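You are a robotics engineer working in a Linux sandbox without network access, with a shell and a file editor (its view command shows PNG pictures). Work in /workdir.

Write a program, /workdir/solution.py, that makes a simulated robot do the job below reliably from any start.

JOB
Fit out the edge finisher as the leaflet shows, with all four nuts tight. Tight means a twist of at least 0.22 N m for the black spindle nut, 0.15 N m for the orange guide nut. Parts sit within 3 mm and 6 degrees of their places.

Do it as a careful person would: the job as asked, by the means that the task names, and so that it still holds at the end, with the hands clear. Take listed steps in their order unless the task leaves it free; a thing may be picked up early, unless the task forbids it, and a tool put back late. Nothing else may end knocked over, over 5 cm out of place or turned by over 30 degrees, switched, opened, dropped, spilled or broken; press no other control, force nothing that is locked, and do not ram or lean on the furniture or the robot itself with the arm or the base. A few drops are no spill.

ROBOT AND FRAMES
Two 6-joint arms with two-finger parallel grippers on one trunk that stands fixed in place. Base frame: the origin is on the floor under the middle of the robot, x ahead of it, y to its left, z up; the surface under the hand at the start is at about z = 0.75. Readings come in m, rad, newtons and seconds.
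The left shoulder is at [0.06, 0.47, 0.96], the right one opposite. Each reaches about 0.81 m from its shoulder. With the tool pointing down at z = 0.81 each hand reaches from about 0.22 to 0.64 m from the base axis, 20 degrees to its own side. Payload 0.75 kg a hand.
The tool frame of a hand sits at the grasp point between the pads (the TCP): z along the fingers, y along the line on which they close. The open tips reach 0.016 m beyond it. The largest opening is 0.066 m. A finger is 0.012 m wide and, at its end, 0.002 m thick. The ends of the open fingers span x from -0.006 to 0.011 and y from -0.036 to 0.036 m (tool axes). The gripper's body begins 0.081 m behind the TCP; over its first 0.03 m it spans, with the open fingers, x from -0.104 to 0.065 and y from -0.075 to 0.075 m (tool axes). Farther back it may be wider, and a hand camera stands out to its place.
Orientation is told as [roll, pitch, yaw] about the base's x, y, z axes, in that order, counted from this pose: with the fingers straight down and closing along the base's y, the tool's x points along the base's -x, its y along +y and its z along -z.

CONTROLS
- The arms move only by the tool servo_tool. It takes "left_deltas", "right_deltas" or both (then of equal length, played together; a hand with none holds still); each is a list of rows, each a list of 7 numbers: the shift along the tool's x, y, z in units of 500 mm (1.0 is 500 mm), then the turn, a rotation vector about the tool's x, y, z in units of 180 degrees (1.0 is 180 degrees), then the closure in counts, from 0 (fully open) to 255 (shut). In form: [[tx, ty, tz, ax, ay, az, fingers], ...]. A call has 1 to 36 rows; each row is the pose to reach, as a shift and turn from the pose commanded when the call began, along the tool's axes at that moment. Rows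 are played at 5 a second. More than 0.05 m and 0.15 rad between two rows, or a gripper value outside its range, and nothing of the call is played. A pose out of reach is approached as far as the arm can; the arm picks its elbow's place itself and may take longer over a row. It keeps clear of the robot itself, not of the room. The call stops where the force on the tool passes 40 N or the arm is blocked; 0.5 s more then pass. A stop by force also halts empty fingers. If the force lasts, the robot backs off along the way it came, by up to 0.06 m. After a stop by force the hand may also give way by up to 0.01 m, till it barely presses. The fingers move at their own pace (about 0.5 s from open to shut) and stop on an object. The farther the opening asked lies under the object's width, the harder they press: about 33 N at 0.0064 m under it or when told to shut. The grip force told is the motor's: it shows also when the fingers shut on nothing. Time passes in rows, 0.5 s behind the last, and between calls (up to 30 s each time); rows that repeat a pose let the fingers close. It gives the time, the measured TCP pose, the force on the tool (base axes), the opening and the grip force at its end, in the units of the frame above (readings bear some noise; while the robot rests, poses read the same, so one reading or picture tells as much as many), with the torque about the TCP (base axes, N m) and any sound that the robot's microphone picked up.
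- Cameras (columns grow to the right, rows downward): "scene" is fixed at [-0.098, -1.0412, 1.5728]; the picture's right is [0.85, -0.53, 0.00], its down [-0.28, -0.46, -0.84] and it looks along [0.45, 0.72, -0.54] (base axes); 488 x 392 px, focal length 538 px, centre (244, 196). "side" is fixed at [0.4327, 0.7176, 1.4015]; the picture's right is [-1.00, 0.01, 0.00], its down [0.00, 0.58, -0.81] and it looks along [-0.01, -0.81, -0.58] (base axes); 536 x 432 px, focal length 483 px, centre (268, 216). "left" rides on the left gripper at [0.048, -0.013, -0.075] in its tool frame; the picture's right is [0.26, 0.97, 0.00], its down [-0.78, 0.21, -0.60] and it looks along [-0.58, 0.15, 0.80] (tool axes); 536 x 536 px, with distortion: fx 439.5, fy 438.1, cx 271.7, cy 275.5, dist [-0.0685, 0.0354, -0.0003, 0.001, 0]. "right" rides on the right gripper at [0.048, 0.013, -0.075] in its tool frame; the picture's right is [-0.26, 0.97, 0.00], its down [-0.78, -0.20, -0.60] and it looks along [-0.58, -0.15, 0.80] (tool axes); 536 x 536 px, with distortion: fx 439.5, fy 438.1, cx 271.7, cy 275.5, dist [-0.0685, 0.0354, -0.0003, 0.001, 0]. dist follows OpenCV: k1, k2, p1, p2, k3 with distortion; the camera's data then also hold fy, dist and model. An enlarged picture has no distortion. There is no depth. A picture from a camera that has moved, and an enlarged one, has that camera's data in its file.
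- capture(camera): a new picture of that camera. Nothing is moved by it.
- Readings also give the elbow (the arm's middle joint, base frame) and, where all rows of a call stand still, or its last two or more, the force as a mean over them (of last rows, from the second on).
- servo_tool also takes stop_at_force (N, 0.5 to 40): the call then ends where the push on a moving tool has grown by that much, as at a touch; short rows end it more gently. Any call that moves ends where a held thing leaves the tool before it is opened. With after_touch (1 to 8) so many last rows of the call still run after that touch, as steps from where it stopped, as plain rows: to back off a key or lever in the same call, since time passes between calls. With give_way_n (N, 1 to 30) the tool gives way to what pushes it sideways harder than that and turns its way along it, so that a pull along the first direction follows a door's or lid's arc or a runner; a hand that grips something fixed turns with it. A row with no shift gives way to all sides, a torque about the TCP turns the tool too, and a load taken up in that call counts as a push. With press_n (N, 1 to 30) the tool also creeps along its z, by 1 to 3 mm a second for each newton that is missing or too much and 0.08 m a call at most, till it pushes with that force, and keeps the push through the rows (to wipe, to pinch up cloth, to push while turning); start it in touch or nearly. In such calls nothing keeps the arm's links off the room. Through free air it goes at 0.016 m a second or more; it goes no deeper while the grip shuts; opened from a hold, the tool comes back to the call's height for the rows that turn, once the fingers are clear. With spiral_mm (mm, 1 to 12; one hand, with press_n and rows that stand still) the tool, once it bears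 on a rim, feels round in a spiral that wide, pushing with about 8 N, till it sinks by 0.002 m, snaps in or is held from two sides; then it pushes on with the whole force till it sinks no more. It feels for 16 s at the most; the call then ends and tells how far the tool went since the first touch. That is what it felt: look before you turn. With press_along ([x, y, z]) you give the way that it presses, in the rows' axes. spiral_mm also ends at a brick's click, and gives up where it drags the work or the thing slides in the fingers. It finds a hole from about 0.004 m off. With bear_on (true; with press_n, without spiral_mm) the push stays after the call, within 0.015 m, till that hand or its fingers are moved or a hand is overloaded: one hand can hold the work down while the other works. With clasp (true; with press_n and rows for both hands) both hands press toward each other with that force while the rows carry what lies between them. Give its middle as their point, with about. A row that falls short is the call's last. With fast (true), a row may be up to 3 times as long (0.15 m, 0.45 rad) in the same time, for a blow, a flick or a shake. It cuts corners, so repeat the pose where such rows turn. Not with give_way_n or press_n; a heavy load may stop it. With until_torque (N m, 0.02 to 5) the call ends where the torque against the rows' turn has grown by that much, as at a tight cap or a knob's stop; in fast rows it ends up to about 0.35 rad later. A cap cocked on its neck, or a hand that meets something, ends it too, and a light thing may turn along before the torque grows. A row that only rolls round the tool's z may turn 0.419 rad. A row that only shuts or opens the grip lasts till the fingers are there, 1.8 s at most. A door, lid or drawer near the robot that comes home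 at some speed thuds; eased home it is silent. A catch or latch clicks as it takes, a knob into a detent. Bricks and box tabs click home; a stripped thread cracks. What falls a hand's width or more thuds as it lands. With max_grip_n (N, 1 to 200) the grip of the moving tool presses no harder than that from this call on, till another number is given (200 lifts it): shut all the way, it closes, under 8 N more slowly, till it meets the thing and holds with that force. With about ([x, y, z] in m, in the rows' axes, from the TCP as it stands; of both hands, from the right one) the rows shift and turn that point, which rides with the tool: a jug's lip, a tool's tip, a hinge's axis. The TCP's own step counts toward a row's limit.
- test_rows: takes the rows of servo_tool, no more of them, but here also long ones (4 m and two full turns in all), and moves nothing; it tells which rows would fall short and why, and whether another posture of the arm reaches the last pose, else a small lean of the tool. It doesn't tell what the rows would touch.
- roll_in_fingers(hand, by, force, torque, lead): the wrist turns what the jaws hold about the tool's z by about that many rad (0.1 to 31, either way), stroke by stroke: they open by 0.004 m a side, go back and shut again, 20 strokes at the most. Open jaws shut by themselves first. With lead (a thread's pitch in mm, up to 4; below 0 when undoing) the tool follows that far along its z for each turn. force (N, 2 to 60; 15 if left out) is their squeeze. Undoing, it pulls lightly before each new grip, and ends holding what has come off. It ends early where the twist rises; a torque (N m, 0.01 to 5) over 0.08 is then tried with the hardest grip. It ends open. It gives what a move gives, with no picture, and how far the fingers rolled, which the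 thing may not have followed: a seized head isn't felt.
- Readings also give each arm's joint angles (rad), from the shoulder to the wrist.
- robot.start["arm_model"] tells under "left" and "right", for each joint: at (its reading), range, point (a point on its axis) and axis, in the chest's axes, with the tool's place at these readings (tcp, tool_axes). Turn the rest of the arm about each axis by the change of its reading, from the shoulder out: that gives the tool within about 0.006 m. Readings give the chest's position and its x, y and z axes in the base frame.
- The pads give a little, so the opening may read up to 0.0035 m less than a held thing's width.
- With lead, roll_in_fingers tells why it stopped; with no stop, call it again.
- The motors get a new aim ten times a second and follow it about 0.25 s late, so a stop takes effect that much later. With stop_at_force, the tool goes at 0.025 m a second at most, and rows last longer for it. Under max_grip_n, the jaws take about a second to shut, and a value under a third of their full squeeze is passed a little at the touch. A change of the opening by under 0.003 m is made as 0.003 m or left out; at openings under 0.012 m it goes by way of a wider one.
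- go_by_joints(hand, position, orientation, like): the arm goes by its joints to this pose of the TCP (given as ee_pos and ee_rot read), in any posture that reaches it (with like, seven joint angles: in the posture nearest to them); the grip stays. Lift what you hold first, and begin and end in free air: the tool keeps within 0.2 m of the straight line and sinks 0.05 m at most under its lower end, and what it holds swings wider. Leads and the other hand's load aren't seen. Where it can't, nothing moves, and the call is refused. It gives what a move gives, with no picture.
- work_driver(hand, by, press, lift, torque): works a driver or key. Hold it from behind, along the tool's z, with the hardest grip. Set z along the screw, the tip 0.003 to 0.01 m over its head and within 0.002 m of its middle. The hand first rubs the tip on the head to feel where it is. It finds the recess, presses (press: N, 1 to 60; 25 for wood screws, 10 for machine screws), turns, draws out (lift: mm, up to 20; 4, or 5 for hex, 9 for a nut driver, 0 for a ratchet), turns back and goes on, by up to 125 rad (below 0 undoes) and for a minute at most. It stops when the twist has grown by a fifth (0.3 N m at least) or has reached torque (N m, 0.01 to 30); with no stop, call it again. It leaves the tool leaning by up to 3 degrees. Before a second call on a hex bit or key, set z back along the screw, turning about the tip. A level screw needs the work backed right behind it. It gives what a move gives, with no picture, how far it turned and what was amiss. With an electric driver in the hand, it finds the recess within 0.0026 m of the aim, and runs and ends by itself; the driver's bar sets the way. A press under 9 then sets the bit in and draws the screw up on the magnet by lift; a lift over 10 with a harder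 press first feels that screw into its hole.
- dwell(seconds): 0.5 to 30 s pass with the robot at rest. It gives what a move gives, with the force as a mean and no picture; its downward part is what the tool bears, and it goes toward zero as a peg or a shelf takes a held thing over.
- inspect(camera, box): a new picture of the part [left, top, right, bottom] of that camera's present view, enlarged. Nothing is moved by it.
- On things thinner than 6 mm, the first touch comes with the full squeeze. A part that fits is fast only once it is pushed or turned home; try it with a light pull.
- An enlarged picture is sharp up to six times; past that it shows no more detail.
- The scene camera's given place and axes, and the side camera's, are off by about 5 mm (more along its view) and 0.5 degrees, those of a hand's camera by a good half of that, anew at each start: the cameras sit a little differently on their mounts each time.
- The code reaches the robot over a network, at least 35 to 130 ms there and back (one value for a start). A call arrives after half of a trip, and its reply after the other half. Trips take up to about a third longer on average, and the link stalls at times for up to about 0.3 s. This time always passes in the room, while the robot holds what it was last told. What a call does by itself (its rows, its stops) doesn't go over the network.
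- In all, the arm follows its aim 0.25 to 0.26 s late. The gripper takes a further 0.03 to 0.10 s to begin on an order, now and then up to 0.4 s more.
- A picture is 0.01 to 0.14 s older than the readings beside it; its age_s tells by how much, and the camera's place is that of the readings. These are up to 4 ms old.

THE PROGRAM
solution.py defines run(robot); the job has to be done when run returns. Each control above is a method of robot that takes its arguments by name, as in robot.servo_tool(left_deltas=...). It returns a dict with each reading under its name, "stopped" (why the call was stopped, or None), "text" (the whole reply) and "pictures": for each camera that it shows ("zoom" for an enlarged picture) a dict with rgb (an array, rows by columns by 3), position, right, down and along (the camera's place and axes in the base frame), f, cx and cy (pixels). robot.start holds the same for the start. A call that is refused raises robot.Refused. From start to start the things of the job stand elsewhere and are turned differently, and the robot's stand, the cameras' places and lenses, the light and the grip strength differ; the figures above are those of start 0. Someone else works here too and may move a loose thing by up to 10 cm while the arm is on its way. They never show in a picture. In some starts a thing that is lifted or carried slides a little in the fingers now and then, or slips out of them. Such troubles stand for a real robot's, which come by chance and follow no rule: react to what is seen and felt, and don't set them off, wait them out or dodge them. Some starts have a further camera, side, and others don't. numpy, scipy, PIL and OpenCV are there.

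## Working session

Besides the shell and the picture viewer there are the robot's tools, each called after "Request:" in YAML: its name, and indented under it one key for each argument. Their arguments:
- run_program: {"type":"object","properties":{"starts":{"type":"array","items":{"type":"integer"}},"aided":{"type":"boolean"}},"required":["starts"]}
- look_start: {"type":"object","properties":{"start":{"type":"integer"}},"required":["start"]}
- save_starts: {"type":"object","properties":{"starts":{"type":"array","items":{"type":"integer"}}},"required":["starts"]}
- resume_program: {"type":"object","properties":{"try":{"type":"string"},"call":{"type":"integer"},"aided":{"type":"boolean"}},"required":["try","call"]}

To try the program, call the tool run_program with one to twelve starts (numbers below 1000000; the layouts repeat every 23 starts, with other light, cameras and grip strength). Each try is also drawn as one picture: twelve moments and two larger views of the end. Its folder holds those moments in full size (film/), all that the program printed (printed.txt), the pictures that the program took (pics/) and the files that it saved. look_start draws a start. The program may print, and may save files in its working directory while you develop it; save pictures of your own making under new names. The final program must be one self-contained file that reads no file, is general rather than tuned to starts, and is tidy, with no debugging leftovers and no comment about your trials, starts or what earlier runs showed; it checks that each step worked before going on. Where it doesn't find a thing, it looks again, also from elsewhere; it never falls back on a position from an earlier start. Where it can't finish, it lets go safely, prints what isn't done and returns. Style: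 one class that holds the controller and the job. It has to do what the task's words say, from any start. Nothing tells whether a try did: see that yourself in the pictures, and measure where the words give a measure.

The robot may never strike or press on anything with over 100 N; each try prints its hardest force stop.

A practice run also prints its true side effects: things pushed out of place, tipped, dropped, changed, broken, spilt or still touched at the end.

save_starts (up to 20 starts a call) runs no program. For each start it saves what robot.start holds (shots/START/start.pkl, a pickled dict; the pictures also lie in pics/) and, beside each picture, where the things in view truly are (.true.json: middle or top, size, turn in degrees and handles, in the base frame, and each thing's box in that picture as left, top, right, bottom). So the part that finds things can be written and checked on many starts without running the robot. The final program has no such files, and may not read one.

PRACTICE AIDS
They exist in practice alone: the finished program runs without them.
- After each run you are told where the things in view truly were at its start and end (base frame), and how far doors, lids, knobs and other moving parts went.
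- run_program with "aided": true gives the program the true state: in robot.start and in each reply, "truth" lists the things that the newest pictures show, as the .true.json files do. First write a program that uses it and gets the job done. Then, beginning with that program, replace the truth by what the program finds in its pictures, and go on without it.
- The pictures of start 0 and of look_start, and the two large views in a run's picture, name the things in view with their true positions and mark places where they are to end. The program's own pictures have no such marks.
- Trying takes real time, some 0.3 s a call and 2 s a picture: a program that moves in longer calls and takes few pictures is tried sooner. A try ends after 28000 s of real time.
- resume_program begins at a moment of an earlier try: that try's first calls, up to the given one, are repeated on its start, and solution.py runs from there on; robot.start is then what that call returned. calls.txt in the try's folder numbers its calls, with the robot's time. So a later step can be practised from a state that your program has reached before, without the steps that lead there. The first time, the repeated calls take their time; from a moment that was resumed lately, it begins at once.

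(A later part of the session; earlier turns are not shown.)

```bash
cd /workdir && cat src/30_parts.py src/40_room.py src/45_plan.py
```

```text
    # ----------------------------------------------------------------------------------------- parts

    @staticmethod
    def part_edges(kind, eye):
        """The edges of a part that show from this place in its frame."""
        shape, middle = PARTS[kind], np.zeros(2)
        if kind in ("wax", "guide"):
            half = (shape.face + (GUIDE_HALF_LENGTH - shape.radius) * (kind == "guide"), shape.face)
            edges = sum(box_outline(eye, middle, half, 0.3, shape.height - shape.drop, 3 if kind == "guide" else 1.5), [])
            edges += [arc((side * GUIDE_HOLE, 0), shape.mouth, shape.height, 0, 2 * np.pi, 24)
                      for side in (1, -1) if kind == "guide"]
            return gather([(edge, 0) for edge in edges])
        edges = [arc(middle, shape.face, shape.height, 0, 2 * np.pi, 60)]
        bevels = [(shape.rim, shape.drop, 1, 60)] if shape.rim else []
        if shape.mouth:
            edges.append(arc(middle, shape.mouth, shape.height, 0, 2 * np.pi, 30))
            bevels.append((shape.mouth - 0.6, 0.6, -1, 30))
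        for radius, drop, sense, count in bevels:
            points, tangents = arc(middle, radius, shape.height - drop, 0, 2 * np.pi, count)
            shows = ((sense * np.cross(tangents, UP) + UP) * (eye - points)).sum(1) > 0
            edges.append((points[shows], tangents[shows]))
        if shape.height > 17:
            foot, first, _, second = cylinder_outline(eye, middle, shape.radius, shape.drop, shape.height - 3, 12)
            edges += [foot, first, second]
        return gather([(edge, 0) for edge in edges])

    def fit_part(self, view, kind, guess, spread, reach, depth=0.0):
        """Fit a part to a picture, after a search this far to its sides and along the line of sight, and over its tilts."""
        def edges(eye):
            points, tangents, polarity = self.part_edges(kind, eye)
            shows = ~behind_machine(apply(camera @ guess, points) + 2 * UP, camera[:3, 3])
            return points[shows], tangents[shows], polarity[shows]

        camera, top = inverse(self.machine) @ view.camera, UP * PARTS[kind].height
        if len(edges(inverse(guess)[:3, 3])[0]) < 20:
            return SimpleNamespace(pose=guess, support=0.0, share=0.0)
        scale, eye = view.picture["f"] / guess[2, 3], inverse(guess)[:3, 3] - top
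        step = max(1.5 / scale, reach / 18)
        contrasts, starts = self.contrasts(view, 0.7 * step * scale), []
        for tilt in lattice((1.6 * spread[3], 1.6 * spread[4], 0), 0.08):
            for nearer in lattice([depth], 2.0):
                tilted = guess @ pose(turn(tilt), top - turn(tilt) @ top + nearer * eye / np.linalg.norm(eye))
                shifts = lattice((reach, reach, 0), step)
                scores = self.seek(view, contrasts, edges, tilted, shifts)
                starts.append((scores.max(), tilted @ pose(None, shifts[scores.argmax()])))
        starts.sort(key=lambda start: -start[0])
        return max((self.fit_edges(view, edges, guess, spread, 5, start) for _, start in starts[:8]), key=lambda fit: fit.support)

    # ---------------------------------------------------------------------------- room for the hands

    def footprint(self, place, size):
        """The map's cells under a round thing of this radius, or under a box of these half sizes."""
        cells = lattice([np.linalg.norm(size) + 1] * 2, 1.0) + np.rint(place[:2, 3])
        offsets = (cells - place[:2, 3]) @ place[:2, :2]
        inside = (np.abs(offsets) <= size).all(1) if np.ndim(size) else np.linalg.norm(offsets, axis=1) <= size
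        return self.cells(cells[inside])

    @staticmethod
    def cells(points):
        index = np.clip(np.rint(points[..., :2]) + MAP, 0, np.multiply(MAP, 2)).astype(int)
        return index[..., 0], index[..., 1]

    def relief(self, without=None, parts=None):
        """A map, with cells of 1 mm, of how high things stand in the machine's frame."""
        things = [(pose(), BODY, 0), (pose(None, (*SWITCH[:2], 0)), SWITCH[2:4], SWITCH[4])]
        things += [(pose(None, (x, y, 0)), (size, size) if site == "square socket" else size, top)
                   for site, (x, y, size, top) in SITES.items() if site != "studs"]
        for part in self.fitted + self.loose if parts is None else parts:
            if part is not without:
                radius, height = PARTS[part.kind][:2]
                size = {"wax": (radius, radius), "guide": (GUIDE_HALF_LENGTH, radius)}.get(part.kind, radius)
                things.append((part.place, size, part.place[2, 3] + height))
        heights = self.clutter.copy()
        for place, size, top in things:
            cells = self.footprint(place, size)
            heights[cells] = np.maximum(heights[cells], top)
        return heights

    def hand_points(self, hand, width):
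        """Points on the fingers, the rail, the camera, the housing across from it and the wrist, in the tip frame."""
        points = []
        for side in (1, -1):
            for rise in (0, 3, 7, 12, 17, 22, 27, 32, 37, 42, 47, 52, 58, 64, 72, 80):
                corners = self.finger_corners(width, side, min(rise, 66)) - UP * max(rise - 66, 0)
                points += [corners, (corners + np.roll(corners, 1, 0)) / 2]
        points += [lattice((26, 78, 0), 13) + (-2, 0, -89), lattice((39, 78, 0), 13) + (-6, 0, -125),
                   lattice((10, 10, 10), 10) + (46, -13 * self.arm[hand].side, -96),
                   lattice((26, 26, 0), 13) + (-88, 0, -110), lattice((0, 26, 13), 13) + (-120, 0, -140),
                   lattice((45, 45, 0), 15) + (-4, 0, -165), lattice((45, 45, 0), 15) + (-4, 0, -215)]
        return np.vstack(points)

    def clearance(self, relief, tips, points):
        """For each pose of the fingers, how far to the side these points stay from all that is as high as they."""
        relative = (inverse(self.machine) @ tips).astype("f4")
        spots = points.astype("f4") @ relative[:, :3, :3].transpose(0, 2, 1) + relative[:, None, :3, 3]
        caution = -0.04 * points[:, 2]
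        rows, columns = self.cells(spots)
        top, left = max(rows.min() - 25, 0), max(columns.min() - 25, 0)
        patch = relief[top:rows.max() + 25, left:columns.max() + 25]
        levels = np.unique(patch)
        room = [cv2.distanceTransform((patch < level).astype("u1"), cv2.DIST_L2, 5) for level in [*levels, np.inf]]
        above = np.searchsorted(levels, spots[..., 2] - caution)
        return np.minimum(np.array(room)[above, rows - top, columns - left] - caution, 20).min(1)

    def strain(self, hand, tips):
        """How awkward poses of the fingers are for the arm: infinite where it cannot take them."""
        wrist = self.stretch(self.arm[hand], tips)
        level, distance = np.linalg.norm(wrist[..., :2], axis=-1), np.linalg.norm(wrist, axis=-1)
        slope, elbow = np.arctan2(wrist[..., 2], level), np.arccos(np.minimum(distance / ARM_LENGTH, 1))
        bend = slope - elbow - np.arctan2(tips[..., 2, 2], (tips[..., :2, 2] * wrist[..., :2]).sum(-1) / level)
        roll = np.abs(self.roll(hand, tips))
        possible = (distance < REACH - 2) & (distance > 180) & (self.room_to_trunk(tips) > 1) & (roll < 2.5)
        possible &= (slope + elbow > UPPER_ARM_SLOPE) & (bend > WRIST_BEND)
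        cost = (np.maximum(distance - 570, 0) / 16) ** 2 + (roll / 1.7) ** 2 + (np.maximum(0.6 - bend, 0) / 0.15) ** 2
        return np.where(possible, cost + (np.maximum(UPPER_ARM_SLOPE + 0.06 - slope - elbow, 0) / 0.03) ** 2, np.inf)

    def roll(self, hand, tips):
        """How far the hand is turned away from the way the arm points."""
        wrist = self.stretch(self.arm[hand], tips)
        return wrap(np.arctan2(-tips[..., 0, 1], tips[..., 1, 1]) - np.arctan2(wrist[..., 1], wrist[..., 0]))

    def travel(self, hand, goal, exactly=True):
        """Go up, across and down to a pose, as high as the things on the way ask for; unless exactly, stay that high."""
        arm = self.arm[hand]
        for other in HANDS:
            if other != hand and not self.arm[other].parked:
                self.park(other)
        start = self.tip_pose(hand)
        if np.linalg.norm((goal - start)[:2, 3]) < 10 and np.linalg.norm(difference(start, goal)[3:]) < 0.08:
            return self.move(hand, [goal], 15)
        swing = (self.roll(hand, goal) + heading(self.stretch(arm, goal))
                 - self.roll(hand, start) - heading(self.stretch(arm, start)))
        unswung = pose(turn(-UP * swing) @ goal[:3, :3], goal[:3, 3])
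        step = difference(start, unswung)
        count = int(max(np.linalg.norm((goal - start)[:2, 3]) / 30, (abs(swing) + np.linalg.norm(step[3:])) / 0.11)) + 2
        path = [between(start, unswung, share) for share in np.linspace(0, 1, count)]
        path = [pose(turn(UP * swing * k / (count - 1)) @ tip[:3, :3], tip[:3, 3]) for k, tip in enumerate(path)]

        points = self.hand_points(hand, OPEN)
        if arm.held:
            rims = [arc(centre, radius, 0, 0, 2 * np.pi, 8)[0] for centre, radius, *_ in self.cylinders(arm.held.kind, pose())]
            points = np.vstack([points, apply(arm.held.pose, np.vstack(rims))])
        floor = np.maximum(cv2.dilate(self.relief(), np.ones((37, 37), "u1")), 0) + 14
        heights = []
        for tip in path:
            for _ in range(3):
                spots = apply(inverse(self.machine) @ self.within_reach(arm, tip), points)
                tip = shifted(tip, UP * max((floor[self.cells(spots)] - spots[:, 2]).max(), 0))
            heights.append(tip[2, 3])
        apart = np.abs(np.subtract.outer(*[np.arange(count)] * 2))
        heights = (np.array(heights) - 20 * np.maximum(apart - 1, 0)).max(1)
        path = [shifted(tip, UP * (height - tip[2, 3])) for tip, height in zip(path, heights)]

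        legs = [(path[:1], 20)] if heights[0] > start[2, 3] + 5 else []
        legs += [(path[1:], 40)] + ([([goal], 15)] if exactly and heights[-1] > goal[2, 3] + 1 else [])
        for tips, pace in legs:
            self.move(hand, tips, pace)

    def move(self, hand, tips, pace):
        """A move through free air."""
        stopped = self.follow(hand, tips, pace)
        if stopped or np.linalg.norm((self.tip_pose(hand) - self.within_reach(self.arm[hand], tips[-1]))[:3, 3]) > 35:
            raise Setback(f"the {hand} arm did not get where it was sent ({stopped or 'out of reach'})")

    def park(self, hand):
        arm = self.arm[hand]
        home = pose(attitude(0, 0), arm.shoulder + (220, 0, 60))
        if self.tip_pose(hand)[2, 3] > LOOKOUT_HEIGHT - 60 or self.machine is None:
            self.follow(hand, [home])
        else:
            arm.parked = True
            self.travel(hand, home)
        arm.parked = True

    # -------------------------------------------------------------------------------------- planning

    @staticmethod
    def grasp(kind, lean, height, ahead=0.0, cant=0.0):
        """The fingers' pose on a part, in its frame. With cant, one finger ends higher than the other."""
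        height += 3.4 * abs(np.sin(lean)) - PARTS[kind].radius * abs(cant)
        ahead += min(PARTS[kind].height - height, 12) / 2 * np.tan(lean)
        return pose(turn((cant, 0, 0)) @ attitude(0, lean), (ahead, 0, height))

    def rate(self, hand, width, tips, relief, lift=0.0):
        """The costs of these poses of the fingers at this opening, and the room that they have."""
        cost = (self.strain(hand, tips) + self.strain(hand, pose(None, UP * lift) @ tips)) / 2
        room, possible = np.zeros(cost.shape), np.isfinite(cost)
        if possible.any():
            room[possible] = self.clearance(relief, tips[possible], self.hand_points(hand, width))
        return np.where(room > 1.5, cost + (np.maximum(10 - room, 0) / 3) ** 2, np.inf), room

    def berths(self, kind, place, relief, lift=50.0, gaps=(0,), grasps=None):
        """For each hand and grasp, the best way for it to face a part at this place or a small gap above."""
        count, radius = {"wax": 4, "guide": 2}.get(kind, 36), PARTS[kind].radius
        places = np.array([place @ pose(turn(UP * 2 * np.pi * k / count), UP * gap) for gap in gaps for k in range(count)])
        grasps = grasps or [(self.grasp(kind, lean, height), (lean / 0.2) ** 2 / 2 + rank)
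                            for lean in LEANS for rank, height in enumerate(GRIPS[kind])]
        tips = self.machine @ places @ np.array([grasp for grasp, _ in grasps])[:, None]
        result = []
        for hand in HANDS:
            costs, rooms = self.rate(hand, 2 * (radius + SLACK), tips, relief, lift)
            for (grasp, effort), cost, room in zip(grasps, costs + np.repeat(gaps, count) / 3, rooms):
                k = cost.argmin()
                result.append(SimpleNamespace(hand=hand, grasp=grasp, place=places[k], cost=cost[k] + effort,
                                              width=2 * (radius + np.clip(SLACK + 0.6 * (room[k] - 4), SLACK, 9))))
        return result

    def free_spots(self, kind, relief):
        """Some places on the bare table, near the robot, where a part can stand."""
        taken = (relief > -PLATE_HEIGHT).astype("u1")
        if kind == "guide":
            taken = cv2.dilate(taken, np.ones((1, 2 * int(GUIDE_HALF_LENGTH) - 50), "u1"))
        spots = lattice((90, 400, 0), 10) + (330, 0, TABLE)
        places = apply(inverse(self.machine), spots)
        room = cv2.distanceTransform(1 - taken, cv2.DIST_L2, 5)[self.cells(places)] - PARTS[kind].radius
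        score = np.where(room > 16, np.minimum(room, 35) - np.abs(spots[:, 1]) / 10 - spots[:, 0] / 20, -np.inf)
        for _ in range(6):
            best = score.argmax()
            if np.isfinite(score[best]):
                yield pose(turn(UP * np.pi / 2), places[best])
            score[np.linalg.norm(spots - spots[best], axis=1) < 55] = -np.inf

    def plan(self, step):
        """The cheapest move of a part toward its site: straight there, or to where another grasp can take it on."""
        def cheapest(part, sources, goals, further=0.0):
            source, goal = min(zip(sources, goals), key=lambda pair: pair[0].cost + pair[1].cost)
            return SimpleNamespace(part=part, source=source, goal=goal, final=not further, cost=source.cost + goal.cost + further)

        x, y, _, top = SITES[step.site]
        low = top - 4 if step.kind in PITCH else step.seat
        relief = self.relief()
        goals = self.berths(step.kind, pose(turn(UP * np.pi / 2), (x, y, low)), relief, top + 12 - low, (0, 5, 10))
        sources = [(part, self.berths(part.kind, part.place, self.relief(part))) for part in self.loose if part.kind == step.kind]
        if not sources:
            raise Setback(f"no {step.kind} is to be seen")
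        plans = [cheapest(*source, goals) for source in sources]
        if min(plan.cost for plan in plans) > EASY:
            for spot in self.free_spots(step.kind, relief):
                stops = self.berths(step.kind, spot, relief)
                plans += [cheapest(*source, stops, cheapest(None, stops, goals).cost + EASY) for source in sources]
        best = min(plans, key=lambda plan: plan.cost)
        if np.isinf(best.cost):
            raise Setback(f"there is no room to take the {step.kind} to its place")
        return best

    def hardship(self, part, place):
        """What it will cost to take a part from this place when the last turn of its kind has come."""
        last = max(index for index, step in enumerate(STEPS) if step.kind == part.kind)
        parts = [SimpleNamespace(kind=kind, place=pose(turn(UP * np.pi / 2), (*SITES[site][:2], seat))) for kind, site, seat in STEPS[:last]]
        parts += [other for other in self.loose if other.kind in [step.kind for step in STEPS[last + 1:]]]
        return min(way.cost for way in self.berths(part.kind, place, self.relief(part, parts)))

    def pinches(self, part):
        """Ways to take a part that is hard to get at: also by its very top, off its middle and askew."""
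        kind = part.kind
        grasps = [(self.grasp(kind, lean, height, ahead, cant), (lean / 0.25) ** 2 / 2 + rank + ahead / 4 + 10 * abs(cant))
                  for lean in np.arange(0, 0.7, 0.03) for rank, height in enumerate(GRIPS[kind])
                  for ahead in ((0, 5, 9) if height > 30 else (0,)) for cant in lattice([0.3 * (height > 30)], 0.1)[:, 0]]
        return self.berths(kind, part.place, self.relief(part), grasps=grasps)

    @staticmethod
    def lowest_corner(tip):
        return -np.sign(tip[2, :3].round(6)) * FINGER_END

    def drags(self, part):
        """Ways to pull a part along the table, with a corner of the shut fingers in its hole, to where it is easy to take."""
        def trail(place, shift):
            front = apply(place, hole) + shift
            return pose(turn(UP * heading(front - apply(place, -hole))), front) @ pose(None, -hole)

        def gap(place):
            return min(free[self.cells(centre)] - radius for centre, radius, *_ in self.cylinders(part.kind, place))

        hole, relief = np.array([GUIDE_HOLE * (part.kind == "guide"), 0, 0]), self.relief(part)
        free = cv2.distanceTransform((relief == -PLATE_HEIGHT).astype("u1"), cv2.DIST_L2, 5)
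        angles = np.array([(yaw, lean, roll) for yaw in np.arange(0, 6.25, 0.1)
                           for lean in np.arange(0.35, 1.06, 0.05) for roll in (-1, -0.5, 0, 0.5, 1)])
        grasps = [pose(attitude(yaw, lean) @ turn(UP * roll), hole + UP * (PARTS[part.kind].height - 3)) for yaw, lean, roll in angles]
        grasps = np.array([grasp @ pose(None, -self.lowest_corner(grasp)) for grasp in grasps])
        efforts = (np.maximum(angles[:, 1] - 0.6, 0) / 0.15) ** 2 + np.abs(angles[:, 2])
        ways = []
        for place in (part.place, part.place @ pose(turn(UP * np.pi)))[:1 + hole.any()]:
            for hand in HANDS:
                costs = self.rate(hand, 0, self.machine @ place @ grasps, relief, 30)[0] + efforts
                best = costs.argsort()[:min(np.isfinite(costs).sum(), 30)]
                for angle in np.arange(0, 6.2, np.pi / 12) if len(best) else ():
                    costs = efforts[best]
                    for length in range(0, 201, 20):
                        shift = length * along(angle)
                        tips = self.machine @ shifted(place, shift) @ grasps[best]
                        costs = np.maximum(costs, self.rate(hand, 0, tips, relief)[0] + efforts[best])
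                        if np.isinf(costs.min()) or gap(trail(place, shift)) < min(gap(place) + length / 8, 8) - 1:
                            break
                        if length >= 40 and (left := self.hardship(part, trail(place, shift))) < np.inf:
                            ways.append(SimpleNamespace(hand=hand, grasp=grasps[best[costs.argmin()]], place=place, width=0,
                                                        shift=shift, cost=costs.min() + length / 80 + left))
        return ways

    def plan_rescue(self, part):
        """A part to move now, and the way, if this one would be hard to take later on: itself, or else a neighbour."""
        hardship = self.hardship(part, part.place)
        if hardship < EASY + 2:
            return None
        way = min(self.pinches(part) + (self.drags(part) if PARTS[part.kind].mouth else []), key=lambda way: way.cost)
        if way.cost < hardship - 1:
            return part, way
        for other in sorted(self.loose, key=lambda other: np.linalg.norm((other.place - part.place)[:2, 3])):
            if np.isinf(hardship) and other is not part and np.linalg.norm((other.place - part.place)[:2, 3]) < 130:
                way = min(self.pinches(other), key=lambda way: way.cost)
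                if way.cost < np.inf:
                    return other, way
        return None

    def plan_strokes(self, nut, seat):
        """The hand, its grasp and the falling run of yaws that turn a nut farthest in one stroke."""
        relief, options = self.relief(nut), []
        seated = pose(None, (*nut.place[:2, 3], seat))
        for hand, arm in self.arm.items():
            yaws = heading(apply(inverse(self.machine), arm.shoulder) * -1 + seated[:3, 3]) + np.arange(2.4, -2.45, -0.1)
            for lean in (0.0, 0.1, 0.2, 0.3, 0.4, 0.5):
                grasp = self.grasp(nut.kind, lean, GRIPS[nut.kind][0])
                tips = np.array([self.machine @ seated @ pose(turn(UP * yaw)) @ grasp for yaw in yaws])
                cost, room = self.rate(hand, 2 * (PARTS[nut.kind].radius + SLACK), tips, relief, nut.place[2, 3] - seat)
                good = np.r_[False, (cost < 7) & (room > 4), False]
                for first, last in np.flatnonzero(np.diff(good)).reshape(-1, 2):
                    options.append(SimpleNamespace(hand=hand, grasp=grasp, yaws=yaws[first:last],
                                                   worth=(last - first - 1) * (1 - 1.2 * lean) / (1 + cost[first:last].mean() / 8)))
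        if not options:
            raise Setback(f"there is no room to turn the {nut.kind}")
        return max(options, key=lambda option: option.worth)
```

```bash
cd /workdir && cat src/60_job.py src/90_run.py; cat dev/x10.py dev/hook.py dev/res.sh dev/x5.py dev/ed.py
```

```text
    # ------------------------------------------------------------------------------------------- job

    def fit(self, step):
        """Bring the next part to its place, by way of the table if one grasp will not do."""
        for _ in range(6):
            plan = self.plan(step)
            hand, grasp = plan.source.hand, plan.source.grasp
            plan.part.place = plan.source.place
            self.ask_opening(hand, plan.source.width)
            if self.locate(hand, plan.part, grasp) > 3:
                continue
            self.pick_up(hand, plan.part, grasp)
            if plan.final:
                return self.insert(plan.goal, step)
            self.set_down(plan.goal)
        raise Setback(f"the {step.kind} does not get to the {step.site}")

    def check_seat(self, step):
        """See that the part fitted last sits where it belongs."""
        part = self.fitted[-1]
        self.lookout(part.way.hand, part, part.way.grasp)
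        above = self.gauge(part.way.hand, part)
        if above is None or above > 2.8:
            raise Setback(f"the {step.kind} does not sit at its place on the {step.site}")

    def put_aside(self, hand):
        """Set the held part down on a free spot of the table."""
        held, relief = self.arm[hand].held, self.relief()
        ways = [way for spot in self.free_spots(held.kind, relief)
                for way in self.berths(held.kind, spot, relief, grasps=[(inverse(held.pose), 0)]) if way.hand == hand]
        if not any(np.isfinite(way.cost) for way in ways):
            raise Setback(f"there is no room to set the {held.kind} down")
        self.set_down(min(ways, key=lambda way: way.cost))

    def rescue(self, part, way):
        """Take a part from where it is hard to get at."""
        part.place = way.place
        self.ask_opening(way.hand, way.width)
        if self.locate(way.hand, part, way.grasp) > 3:
            return
        if way.width:
            self.pick_up(way.hand, part, way.grasp)
            self.put_aside(way.hand)
        else:
            self.drag(part, way)
            self.survey()

    def prepare(self):
        """Move the parts that would be hard to take later on, while the machine still leaves room for that."""
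        while self.rescues < RESCUES and (rescue := next(filter(None, map(self.plan_rescue, self.loose)), None)):
            self.rescues += 1
            try:
                self.rescue(*rescue)
            except Setback as setback:
                print(f"Setback: {setback}.")
                self.clear_hands()
                self.survey()

    def clear_hands(self):
        """Empty both hands and take them out of the way."""
        for hand, arm in self.arm.items():
            if arm.held and not self.grips(hand, arm.held.kind):
                arm.held = None
            if arm.held:
                self.put_aside(hand)
            elif self.reading[hand + "_grasp_force"] > 3:
                self.set_opening(hand, self.opening(hand) + 2 * SLACK)
        for hand, arm in self.arm.items():
            if not arm.parked:
                self.park(hand)

    def recover(self, index):
        """After a setback, look anew where the parts are, also the one that was thought to be fitted."""
        self.clear_hands()
        doubtful = self.fitted[index:]
        del self.fitted[index:]
        if STEPS[index].kind in self.survey():
            self.fitted += doubtful

    def do_step(self, index):
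        step = STEPS[index]
        for attempt in range(ATTEMPTS):
            try:
                if attempt:
                    self.recover(index)
                if attempt or not index:
                    self.prepare()
                if len(self.fitted) == index:
                    self.fit(step)
                return self.tighten(step) if step.kind in PITCH else self.check_seat(step)
            except Setback as setback:
                print(f"Setback: {setback}.")
        raise Setback(f"the {step.kind} could not be fitted to the {step.site}")

    def get_ready(self):
        for hand in HANDS:
            self.park(hand)
        self.find_machine()
        for hand in HANDS:
            self.learn_arm(hand)
        self.survey()

    def run(self):
        done = 0
        try:
            self.get_ready()
            while done < len(STEPS):
                self.do_step(done)
                done += 1
        except (Setback, self.robot.Refused) as setback:
            print(f"Stopped: {setback}.")
        try:
            self.clear_hands()
        except (Setback, self.robot.Refused) as setback:
            print(f"The hands could not be cleared: {setback}.")
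        for step in STEPS[done:]:
            print(f"Not done: the {step.kind} on the {step.site}.")
        if done == len(STEPS):
            print("The edge finisher is fitted out and its four nuts are tight.")


def run(robot):
    EdgeFinisherJob(robot).run()
_print=print
def print(*a,**k): _print(*a,**(k or dict(file=_F,flush=True)))
def experiment(j,rec):
    trace(j)
    C=EdgeFinisherJob;ds=C.do_step;gr=C.get_ready;n0=len(j.fitted)
    def do_step(s,i):
        if i<n0: return
        ds(s,i);SAVE(s,'mid%d.pkl'%len(s.fitted))
    def get_ready(s):
        if not RESUME: gr(s);SAVE(s)
    C.do_step=do_step;C.get_ready=get_ready
    j.run()

import pickle, time, traceback
class Rec:
    def __init__(s,robot):
        s._r=robot; s.start=robot.start; s.Refused=robot.Refused; s.log=[('start',{},robot.start)]; s.truth=robot.start.get('truth')
    def __getattr__(s,n):
        def f(**kw):
            r=getattr(s._r,n)(**kw)
            if r.get('pictures') and 'truth' in r: s.truth=r['truth']
            s.log.append((n,kw,{k:v for k,v in r.items() if k not in ('pictures','truth')})); return r
        return f
_F=open('o.txt','w')
np.set_printoptions(linewidth=200,suppress=True,precision=2)
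def P(*a): print(*a,file=_F,flush=True)
BASE=0;RESUME=None;RESUME0='/workdir/runs/022_start4/log.pkl'
def run(robot):
    rec=Rec(robot)
    if RESUME:
        job=EdgeFinisherJob.__new__(EdgeFinisherJob);job.__dict__.update(pickle.load(open(RESUME,'rb')));job.robot=rec
        job.reading=robot.start if 'left_ee_pos' in robot.start else job.reading
        for h,a in job.arm.items():
            if not hasattr(a,'aim'):
                q=job.read_angles(h);sag,band=job.friction(a,q);a.lead=np.clip((a.lag-sag)/band,-1,1);a.aim=job.aim_for(a,q,a.lead);a.reviews=0
        rec.start=pickle.load(open(RESUME0,'rb'))[0][2];rec.truth=rec.start.get('truth')
    else: job=EdgeFinisherJob(rec)
    try: experiment(job,rec)
    except Exception: P(traceback.format_exc())
    if ERR: P('follow errors mean',np.mean(ERR,0)[:3],'sd',np.std(ERR,0)[:3],len(ERR))
    pickle.dump(rec.log,open('log.pkl','wb'))
    pickle.dump({k:v for k,v in job.__dict__.items() if k!='robot' and not callable(v)},open('state.pkl','wb'))
NAMES={'steel collar':'collar','sanding drum':'drum','grooved burnisher':'burnisher','brass spacer':'spacer','felt buff':'felt','strap guide':'guide','beeswax stick':'wax','little gum jar':'jar','black spindle nut':'black nut','orange guide nut':'orange nut'}
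def setup(j,hands=HANDS):
    for h in HANDS: j.park(h)
    j.find_machine();P('machine',j.machine[:3,3])
    for h in hands: j.learn_arm(h)
    P('machine',j.machine[:3,3],[round(s.misfit) for s in j.sightings])
def T0(rec,kind,near=None):
    c=[t for t in rec.start['truth'] if NAMES.get(t['name'])==kind]
    if near is not None: c.sort(key=lambda t:np.linalg.norm(np.array(t['centre'][:2])*1000-near))
    return np.array([c[0]['centre'][0]*1000,c[0]['centre'][1]*1000,TABLE])
def ST(j,h,tag=''):
    r=j.reading;t=j.tip_pose(h)
    P(tag,'#%d'%(len(j.robot.log)-1),'tip',t[:3,3],'F',r[h+'_ft_force'],'T',r[h+'_torque'],'w %.1f'%j.opening(h),'g',r[h+'_grasp_force'],r.get('stopped') or '',r.get('sound') or '')
def TR(rec,kind,near):
    c=[t for t in rec.truth if NAMES.get(t['name'])==kind]
    c.sort(key=lambda t:np.linalg.norm(np.array(t['centre'][:2])*1000-near[:2]))
    return (c[0]['centre'],c[0]['yaw'],c[0]['tilt']) if c else None
def overlay(j,view,rel,edges,name,scale=2):
    pts,tan,pol=edges(inverse(rel)[:3,3]);seen,px,n=j.project_edges(view,rel,pts,tan);ok=j.in_sight(view,seen,px)
    im=cv2.resize(view.rgb.astype('u1'),None,fx=scale,fy=scale,interpolation=cv2.INTER_CUBIC)
    for p in px[ok]: cv2.circle(im,tuple(((p+.5)*scale).astype(int).tolist()),1,(0,255,0),-1)
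    if name: cv2.imwrite(name,im[...,::-1])
    return im
def SAVE(j,name='mid.pkl'):
    pickle.dump({k:v for k,v in j.__dict__.items() if k!='robot'},open(name,'wb'));P('SAVED',name,'at call',BASE+len(j.robot.log)-1)
def TZ(j,h):
    return float(np.array(j.reading[h+'_torque'])@j.read_tool(h)[:3,2])
def tilt(p): return np.degrees(p[:2,2])
def trace(j):
    """log the main calls"""
    C=EdgeFinisherJob
    def wrapm(name,after):
        f=getattr(C,name)
        def g(s,*a,**k):
            n=len(s.robot.log);r=f(s,*a,**k);after(s,r,len(s.robot.log)-n,*a,**k);return r
        setattr(C,name,g)
    lean=lambda g:np.arctan2(g[0,2],-g[2,2])
    N=lambda s:'#%d'%(BASE+len(s.robot.log)-1)
    wrapm('plan',lambda s,p,n,st:P(N(s),'PLAN',st.kind,st.site,p.source.hand,'lean %.2f z %.1f'%(lean(p.source.grasp),p.source.grasp[2,3]),'from',p.source.place[:2,3].round(),'yaw %.2f w %.0f c %.1f'%(heading(p.source.place[:,0]),p.source.width,p.source.cost),'to',p.goal.place[:3,3].round(),'yaw %.2f c %.1f'%(heading(p.goal.place[:,0]),p.goal.cost),'' if p.final else 'RELAY'))
    wrapm('plan_strokes',lambda s,w,n,*a:P(N(s),'STROKES',w.hand,'lean %.1f'%lean(w.grasp),w.yaws[[0,-1]]))
    fp=C.fit_part
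    def fit_part(s,view,kind,guess,*a):
        f=fp(s,view,kind,guess,*a);s.lastfit=(view,f);return f
    C.fit_part=fit_part
    def meas(s,r,n,h,kind,guess,*a):
        import sys
        who=sys._getframe(2).f_code.co_name;d=difference(guess,r[0]);view,f=s.lastfit;s.lastfit=None;f.pose=inverse(view.camera)@r[0]
        m=inverse(s.machine)@r[0]
        P(N(s),'  ',who,'d',d[:3].round(1),np.degrees(d[3:]).round(1),'share %.2f'%r[1],'at',m[:3,3].round(1),'tilt',tilt(m).round(1),'w %.1f'%s.opening(h),TR(s.robot,kind,r[0][:3,3]) if s.robot.truth else '')
        if PICS and r[1]<.6: pickle.dump((view.picture,view.hand,view.camera,s.opening(h),s.machine,kind,inverse(view.camera)@guess,a,f.pose),open('m_%04d.pkl'%(BASE+len(s.robot.log)-1),'wb'))
        if PICS: overlay(s,view,f.pose,lambda e:s.part_edges(kind,e),'o_%04d.jpg'%(BASE+len(s.robot.log)-1),1)
    wrapm('measure',meas)
    wrapm('sight_machine',lambda s,m,n,h:P(N(s),'   sight',(apply(m,s.held_place(h)[:3,3])-apply(s.machine,s.held_place(h)[:3,3])).round(2),np.degrees(difference(s.machine,m)[3:]).round(2)))
    F=lambda s,h:np.round(s.reading[h+'_ft_force']).tolist()
    wrapm('sink',lambda s,r,n,h,*a,**k:P(N(s),'   sink left %.1f in %d'%(r,n),'F',F(s,h),s.held_place(h)[:3,3].round(1) if s.arm[h].held else ''))
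    wrapm('settle',lambda s,r,n,h,*a,**k:(n>13 or VERB) and P(N(s),'   settle',r.round(1),'in',n))
    lg=C.let_go
    def let_go(s,h,w):
        P(N(s),'   let go at',s.held_place(h)[:3,3].round(1),'tilt',tilt(s.held_place(h)).round(1),'F',F(s,h));return lg(s,h,w)
    C.let_go=let_go
    cl=C.call
    def call(s,name,**k):
        r=cl(s,name,**k)
        if r.get('stopped') or r.get('sound'): P(N(s),'   !!',r.get('stopped'),r.get('sound'))
        if name=='servo_tool':
            for h in HANDS:
                if np.linalg.norm(r[h+'_ft_force'])>27: P(N(s),'   !! force',h,r[h+'_ft_force'])
        return r
    C.call=call
    fo=C.follow
    def follow(s,h,*a,**k):
        import sys
        who=sys._getframe(1).f_code.co_name;r=fo(s,h,*a,**k)
        e=(s.tip_pose(h)-s.within_reach(s.arm[h],a[0][-1]))[:3,3];ERR.append((*e,s.read_angles(h)[2],k.get('free',True)))
        if np.abs(e).max()>6 and not r: P(N(s),'   follow off',who,e.round(1),'q2 %.2f'%s.read_angles(h)[2])
        if who in('stroke','start_thread'): P(N(s),'     ',who,'Tz %.2f'%TZ(s,h),'T',s.reading[h+'_torque'],'F',F(s,h),'yaw %.2f'%heading(-s.tip_pose(h)[:,0]),'w %.1f'%s.opening(h))
        return r
    C.follow=follow
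    wrapm('take_stock',lambda s,r,n,v:P(N(s),'STOCK missing',r,'weakest',[(p.kind,round(float(p.score),2)) for p in sorted(s.loose,key=lambda p:p.score)[:3]]))
    rs=C.rescue
    def rescue(s,p,w):
        tip=s.machine@w.place@w.grasp
        P(N(s),'RESCUE',p.kind,w.hand,'at',p.place[:2,3].round(),'cost %.1f lean %.2f head %.2f cant %.2f'%(w.cost,np.arccos(-tip[2,2]),heading(tip[:,2]),tip[2,1]),'DRAG %s'%w.shift.round() if not w.width else 'PINCH %s'%w.grasp[:3,3].round(1))
        rs(s,p,w)
        P(N(s),'  now',[q.place[:2,3].round() for q in s.loose if q.kind==p.kind])
    C.rescue=rescue
PICS=True;VERB=False;ERR=[]
#!/bin/bash
# usage: res.sh RUNDIRNAME midN.pkl [experiment file]   (RUNDIRNAME=none for a fresh run)
cd /workdir
X=${3:-dev/x10.py}
if [ "$1" = none ]; then echo "RESUME=None;BASE=0" > /tmp/res.py
else
C=$(grep "SAVED $2 at call" runs/$1/o.txt | tail -1 | awk '{print $NF}')
C=${CALL:-$C}
S=${1##*_start}
L=$(ls -d runs/*_start$S | while read d; do grep -q "^RESUME=None" <(grep "^RESUME=" $d/solution.py 2>/dev/null | tail -1) && [ -f $d/log.pkl ] && echo $d; done | tail -1)
echo "RESUME='/workdir/runs/$1/$2';RESUME0='/workdir/$L/log.pkl';BASE=$C" > /tmp/res.py
cat /tmp/res.py
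fi
dev/mk.sh /tmp/res.py $X
def experiment(j,rec):
    for h in HANDS: j.park(h)
    h='left';a=j.arm[h];first=True
    for az in (-.2,-.8,-1.15):
      for lean in (0,-.25,.25):
        o=[]
        for dy in (0,-.8,.8,1.57,-1.57):
            now=j.read_tool(h)
            rs=np.arange(340,150,-10)
            tips=[pose(attitude(az,0),a.shoulder*[1,1,0]+along(az)*340+UP*900)]+[pose(attitude(az+dy,lean),a.shoulder*[1,1,0]+along(az)*r+UP*768) for r in rs]
            rows=[[*(d[:3]/500).tolist(),*(d[3:]/np.pi).tolist(),0] for d in (difference(now,t) for t in tips)]
            t=time.time();r=j.call('test_rows',left_deltas=rows)
            if first: P({k:v for k,v in r.items() if k!='truth'},time.time()-t);first=False
            P(az,lean,dy,r['text'][:150].replace('\n',' '))
import re
def sub(f,a,b):
    f='/workdir/src/'+f;s=open(f).read();assert s.count(a)==1,(f,a,s.count(a));open(f,'w').write(s.replace(a,b))
def method(f,name,new):
    f='/workdir/src/'+f;s=open(f).read();m=re.search(r'    (@staticmethod\n    )?def %s\(.*?(?=\n    def |\n    @static|\n    # ---|\Z)'%name,s,re.S);assert m,name
    open(f,'w').write(s[:m.start()]+new.strip('\n')+'\n'+s[m.end():])
```

```bash
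cd /workdir && grep -n "PLAN orange" runs/044_start5/o.txt | head; awk '/PLAN orange/{f=1} f' runs/044_start5/o.txt | cut -c1-220 | head -150
```

```text
306:#982 PLAN orange nut left stud left lean 0.00 z 5.0 from [ 24. 266.] yaw -0.35 w 43 c 0.0 to [-60.  95.  22.] yaw -0.70 c 0.0 
320:#1051 PLAN orange nut left stud left lean 0.20 z 5.7 from [-162. -139.] yaw -1.05 w 43 c 0.6 to [-60.  95.  22.] yaw -0.70 c 0.5 
#982 PLAN orange nut left stud left lean 0.00 z 5.0 from [ 24. 266.] yaw -0.35 w 43 c 0.0 to [-60.  95.  22.] yaw -0.70 c 0.0 
#987    locate d [-0.  -0.8 -0.2] [-0.   0.1  0. ] share 0.66 at [ 23.9 265.7 -52.2] tilt [ 0.1 -0. ] w 44.0 ([0.52, 0.327, 0.758], -122.0, 0)
#993    check_hold d [ 1.1  1.1 -0.9] [ 0.1  0.3 -0.1] share 0.79 at [ 26.6 266.  -27.8] tilt [ 0.2 -0.2] w 23.4 ([0.522, 0.327, 0.783], -122.0, 0)
#999    check_hold d [-0.1 -0.7 -0.2] [-0.2 -0.1 -0. ] share 0.80 at [-60.5  94.   33.4] tilt [-0.4  0.4] w 23.4 ([0.435, 0.155, 0.843], -142.0, 1)
#1000    sight [-0.81 -0.83 -0.2 ] [ 0.01 -0.01 -0.05]
#1008    sink left 0.3 in 7 F [3.0, -2.0, 2.0] [-60.9  94.7  21.2]
#1009       start_thread Tz 0.01 T [0.04, -0.18, -0.01] F [10.0, -8.0, -2.0] yaw -2.99 w 23.3
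#1009    let go at [-57.7  95.6  20. ] tilt [-0.4 -0.2] F [10.0, -8.0, -2.0]
#1011 STROKES left lean 0.0 [ 1.71 -3.09]
#1020    gauge d [ 1.5 -2.   2.2] [-0.1  0.2 -0.1] share 0.32 at [-59.9  92.5  22.2] tilt [ 0.2 -0.1] w 37.3 ([0.435, 0.155, 0.828], 86.0, 0)
Setback: the orange nut does not show on its thread.
#1044    follow off move [ 7.9  6.8 -3.4] q2 0.52
#1048    follow off move [ 6.2 11.2 -3.9] q2 0.48
#1051 STOCK missing [] weakest [('orange nut', 1.69), ('orange nut', 2.45)]
#1051 PLAN orange nut left stud left lean 0.20 z 5.7 from [-162. -139.] yaw -1.05 w 43 c 0.6 to [-60.  95.  22.] yaw -0.70 c 0.5 
#1056    locate d [0.4 0.  1.4] [ 0.1 -0.1 -0.1] share 0.79 at [-162.1 -139.5  -50.6] tilt [-0.1  0.1] w 43.0 ([0.333, -0.079, 0.758], 24.0, 0)
#1063    check_hold d [ 0.8 -0.8  3.4] [-0.2  0.2  0. ] share 0.83 at [-161.7 -139.8  -25.3] tilt [ 0.7 -0.4] w 23.7 ([0.333, -0.079, 0.783], 24.0, 0)
#1069    check_hold d [-0.6  0.8 -0.7] [ 0.3 -0.1 -0.1] share 0.81 at [-59.4  95.2  34.3] tilt [-0.9  0.5] w 23.7 ([0.435, 0.156, 0.844], 44.0, 1)
#1070    sight [-0.43 -0.72 -0.29] [0.   0.   0.03]
#1079    !! force left [10.5, -7.9, 23.7]
#1080    !! force left [9.7, -6.5, 25.9]
#1081    !! force left [11.6, -9.1, 25.3]
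#1082    !! force left [12.0, -9.1, 26.7]
#1084    !! force left [11.5, -5.4, 31.1]
#1085    !! force left [6.9, -3.6, 38.5]
#1086    !! stopped in row 2 (left hand): the force on the tool passed its limit at 44 N (the readings are from after the stop); the commanded pose is now the measured one None
#1092    sink left 8.4 in 10 F [0.0, 2.0, 17.0] [-59.5  94.   29.2]
#1095    check_hold d [ 0.5 -0.   4.8] [-0.3  7.3 -0.1] share 0.86 at [-58.7  94.3  39. ] tilt [ 5.5 -4.2] w 23.3 ([0.437, 0.154, 0.849], 37.0, 7)
#1096    sight [-0.5  -0.75 -0.4 ] [-0.02  0.    0.1 ]
#1097    follow off settle [ 2.2 -1.1  7. ] q2 1.75
#1098    follow off settle [ 2.4 -1.3  6.8] q2 1.76
#1099    follow off settle [ 2.4 -1.3  6.7] q2 1.76
#1103    !! force left [2.7, 1.3, 28.3]
#1104    !! force left [1.8, 1.3, 31.8]
#1105    !! force left [3.5, 2.1, 35.3]
#1106    !! force left [4.2, 2.5, 38.3]
#1107    !! stopped in row 2 (left hand): the force on the tool passed its limit at 42 N (the readings are from after the stop); the commanded pose is now the measured one None
#1114    !! force left [3.5, -0.6, 28.9]
#1115    !! force left [5.3, -0.8, 31.9]
#1116    !! force left [4.8, 1.5, 37.7]
#1117    !! stopped in row 2 (left hand): the force on the tool passed its limit at 46 N (the readings are from after the stop); the commanded pose is now the measured one None
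#1120    settle [-2.4  1.5 -6.1] in 24
#1126    !! force left [-10.0, 8.1, 24.6]
#1126    sink left 13.2 in 6 F [-10.0, 8.0, 25.0] [-59.4  93.9  33.9]
#1130    check_hold d [-0.8 -0.2  0.7] [ 0.5 10.1 -0. ] share 0.86 at [-59.7  95.6  36.1] tilt [ 6.8 -6.6] w 23.3 ([0.436, 0.156, 0.846], 36.0, 10)
#1131    sight [-0.72 -1.01  0.16] [ 0.02 -0.01  0.04]
#1132    follow off settle [ 2.9 -2.7  7.4] q2 1.90
#1133    follow off settle [ 3.4 -3.3  7.4] q2 1.91
#1134    follow off settle [ 3.4 -3.3  7.3] q2 1.91
#1139    !! force left [8.9, -9.8, 23.6]
#1140    !! force left [9.0, -7.8, 29.7]
#1141    !! force left [9.1, -8.4, 33.4]
#1142    !! stopped in row 2 (left hand): the force on the tool passed its limit at 43 N (the readings are from after the stop); the commanded pose is now the measured one None
#1148    !! force left [1.1, -3.2, 26.9]
#1149    !! force left [4.3, -4.7, 28.0]
#1150    !! force left [3.0, -1.7, 29.0]
#1151    !! force left [3.0, -1.5, 29.5]
#1152    !! force left [4.6, -4.2, 30.7]
#1153    !! force left [7.0, -8.1, 31.3]
#1154    !! force left [7.4, -9.7, 32.4]
#1155    !! force left [2.7, -9.7, 37.1]
#1155    settle [-1.3  2.9 -7. ] in 24
#1156    !! stopped in row 2 (left hand): the force on the tool passed its limit at 45 N (the readings are from after the stop); the commanded pose is now the measured one None
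#1164    sink left 15.2 in 9 F [-3.0, -0.0, 15.0] [-58.7  91.5  36.5]
#1165    follow off move [-1.7  0.6 -6.4] q2 2.15
#1166    follow off settle [ 1.9 -3.2  6.7] q2 2.09
#1167    follow off settle [4.1 4.  8.7] q2 2.01
#1168    follow off settle [ 2.5  1.3 10.9] q2 1.98
#1177    check_hold d [-0.3  0.4  0.5] [0.  0.1 0. ] share 0.88 at [-58.6  94.3  36.9] tilt [-6.2  4.4] w 23.3 ([0.435, 0.156, 0.847], 36.0, 8)
#1178    sight [-0.18 -0.85  0.67] [0.04 0.01 0.11]
#1179    follow off settle [2.8 0.4 9.3] q2 1.97
#1180    follow off settle [ 2.6 -0.   8. ] q2 1.96
#1181    follow off settle [ 2.3 -1.1  8.2] q2 1.95
#1186    !! force left [0.0, -1.2, 28.3]
#1187    !! force left [-1.0, 1.0, 34.1]
#1188    !! force left [-0.2, 1.6, 39.0]
#1189    !! stopped in row 2 (left hand): the force on the tool passed its limit at 48 N (the readings are from after the stop); the commanded pose is now the measured one None
#1198    !! force left [-8.1, -4.7, 28.0]
#1199    !! force left [-9.4, -3.7, 30.0]
#1200    !! force left [-12.6, -0.8, 35.3]
#1201    !! force left [-10.6, -4.8, 34.6]
#1202    !! force left [-9.9, -3.9, 38.5]
#1202    settle [-1.7  1.9 -6.7] in 24
#1203    !! stopped in row 1 (left hand): the force on the tool passed its limit at 40 N (the readings are from after the stop); the commanded pose is now the measured one None
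#1209    sink left 16.5 in 7 F [-1.0, 2.0, -2.0] [-58.8  95.7  38.3]
#1211    follow off settle [ 3.4 -0.4 11.6] q2 2.10
#1212    follow off settle [ 3.6 -0.6 11.8] q2 2.10
#1213    follow off settle [ 3.9 -0.8 12.2] q2 2.10
#1224    settle [-2.5  2.  -3.6] in 14
#1225    check_hold d [-0.1  0.1  0.5] [-0. -0. -0.] share 0.88 at [-57.5  93.2  37.7] tilt [-15.5  11.7] w 23.3 ([0.435, 0.156, 0.847], 35.0, 20)
#1226    sight [ 0.18 -0.94  0.17] [0.05 0.02 0.02]
#1227    follow off settle [7.4 6.1 9.7] q2 2.05
#1228    follow off settle [ 9.7  6.3 10.6] q2 2.07
#1229    follow off settle [ 9.9  6.2 10.5] q2 2.07
#1233    !! force left [-14.1, 22.7, 13.7]
#1234    !! force left [-9.0, 20.6, 20.9]
#1239    !! force left [23.0, -14.4, 4.3]
#1240    !! force left [26.0, -18.2, 4.1]
#1241    !! force left [26.9, -20.3, 6.1]
#1242    !! force left [25.9, -22.8, 7.6]
#1243    !! force left [27.6, -26.4, 6.8]
#1244    !! force left [27.3, -26.4, 7.5]
#1245    !! stopped in row 2 (left hand): the force on the tool passed its limit at 40 N (the readings are from after the stop); the commanded pose is now the measured one None
#1250    settle [ 1.9  0.2 -7.8] in 24
#1256    !! force left [-21.3, 8.8, 17.7]
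#1259    sink left 15.1 in 9 F [-4.0, -9.0, 3.0] [-58.5  93.5  36.4]
#1261    follow off settle [-0.9 -2.  12.5] q2 2.10
#1262    follow off settle [-0.5 -2.2 12.7] q2 2.10
#1263    follow off settle [-0.2 -2.4 12.8] q2 2.10
#1274    check_hold d [-0.4 -0.3 -0.2] [-0.2  2.2 -0. ] share 0.87 at [-58.7  92.5  36.7] tilt [-13.4   9.1] w 23.3 ([0.435, 0.155, 0.828], 61.0, 0)
#1275    sight [-0.03 -0.89  0.42] [-0.04  0.03  0.03]
#1276    follow off settle [ 2.9 -1.9  9. ] q2 2.08
#1277    follow off settle [ 2.9 -1.6  9. ] q2 2.08
#1278    follow off settle [ 2.9 -2.   9.2] q2 2.08
#1286    !! force left [-8.8, -2.9, 27.7]
#1287    !! force left [-8.4, -4.8, 29.1]
#1288    !! force left [-7.5, -4.8, 32.0]
#1289    !! force left [-6.8, -6.5, 33.9]
#1290    !! force left [-7.6, -6.3, 35.1]
#1291    !! force left [-8.2, -6.3, 37.4]
#1292    !! stopped in row 2 (left hand): the force on the tool passed its limit at 40 N (the readings are from after the stop); the commanded pose is now the measured one None
#1299    settle [-2.1  4.2 -8.1] in 24
#1308    sink left 16.6 in 9 F [7.0, -4.0, 1.0] [-59.1  92.3  38.1]
#1309    follow off move [ 12.4 -39.5  22. ] q2 2.04
Setback: the left arm did not get where it was sent (out of reach).
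Setback: there is no room to set the orange nut down.
Setback: there is no room to set the orange nut down.
Setback: there is no room to set the orange nut down.
Setback: there is no room to set the orange nut down.
Stopped: the orange nut could not be fitted to the left stud.
The hands could not be cleared: there is no room to set the orange nut down.
Not done: the orange nut on the left stud.
Not done: the orange nut on the right stud.
follow errors mean [0.54 0.09 0.6 ] sd [1.74 2.47 3.14] 475
```

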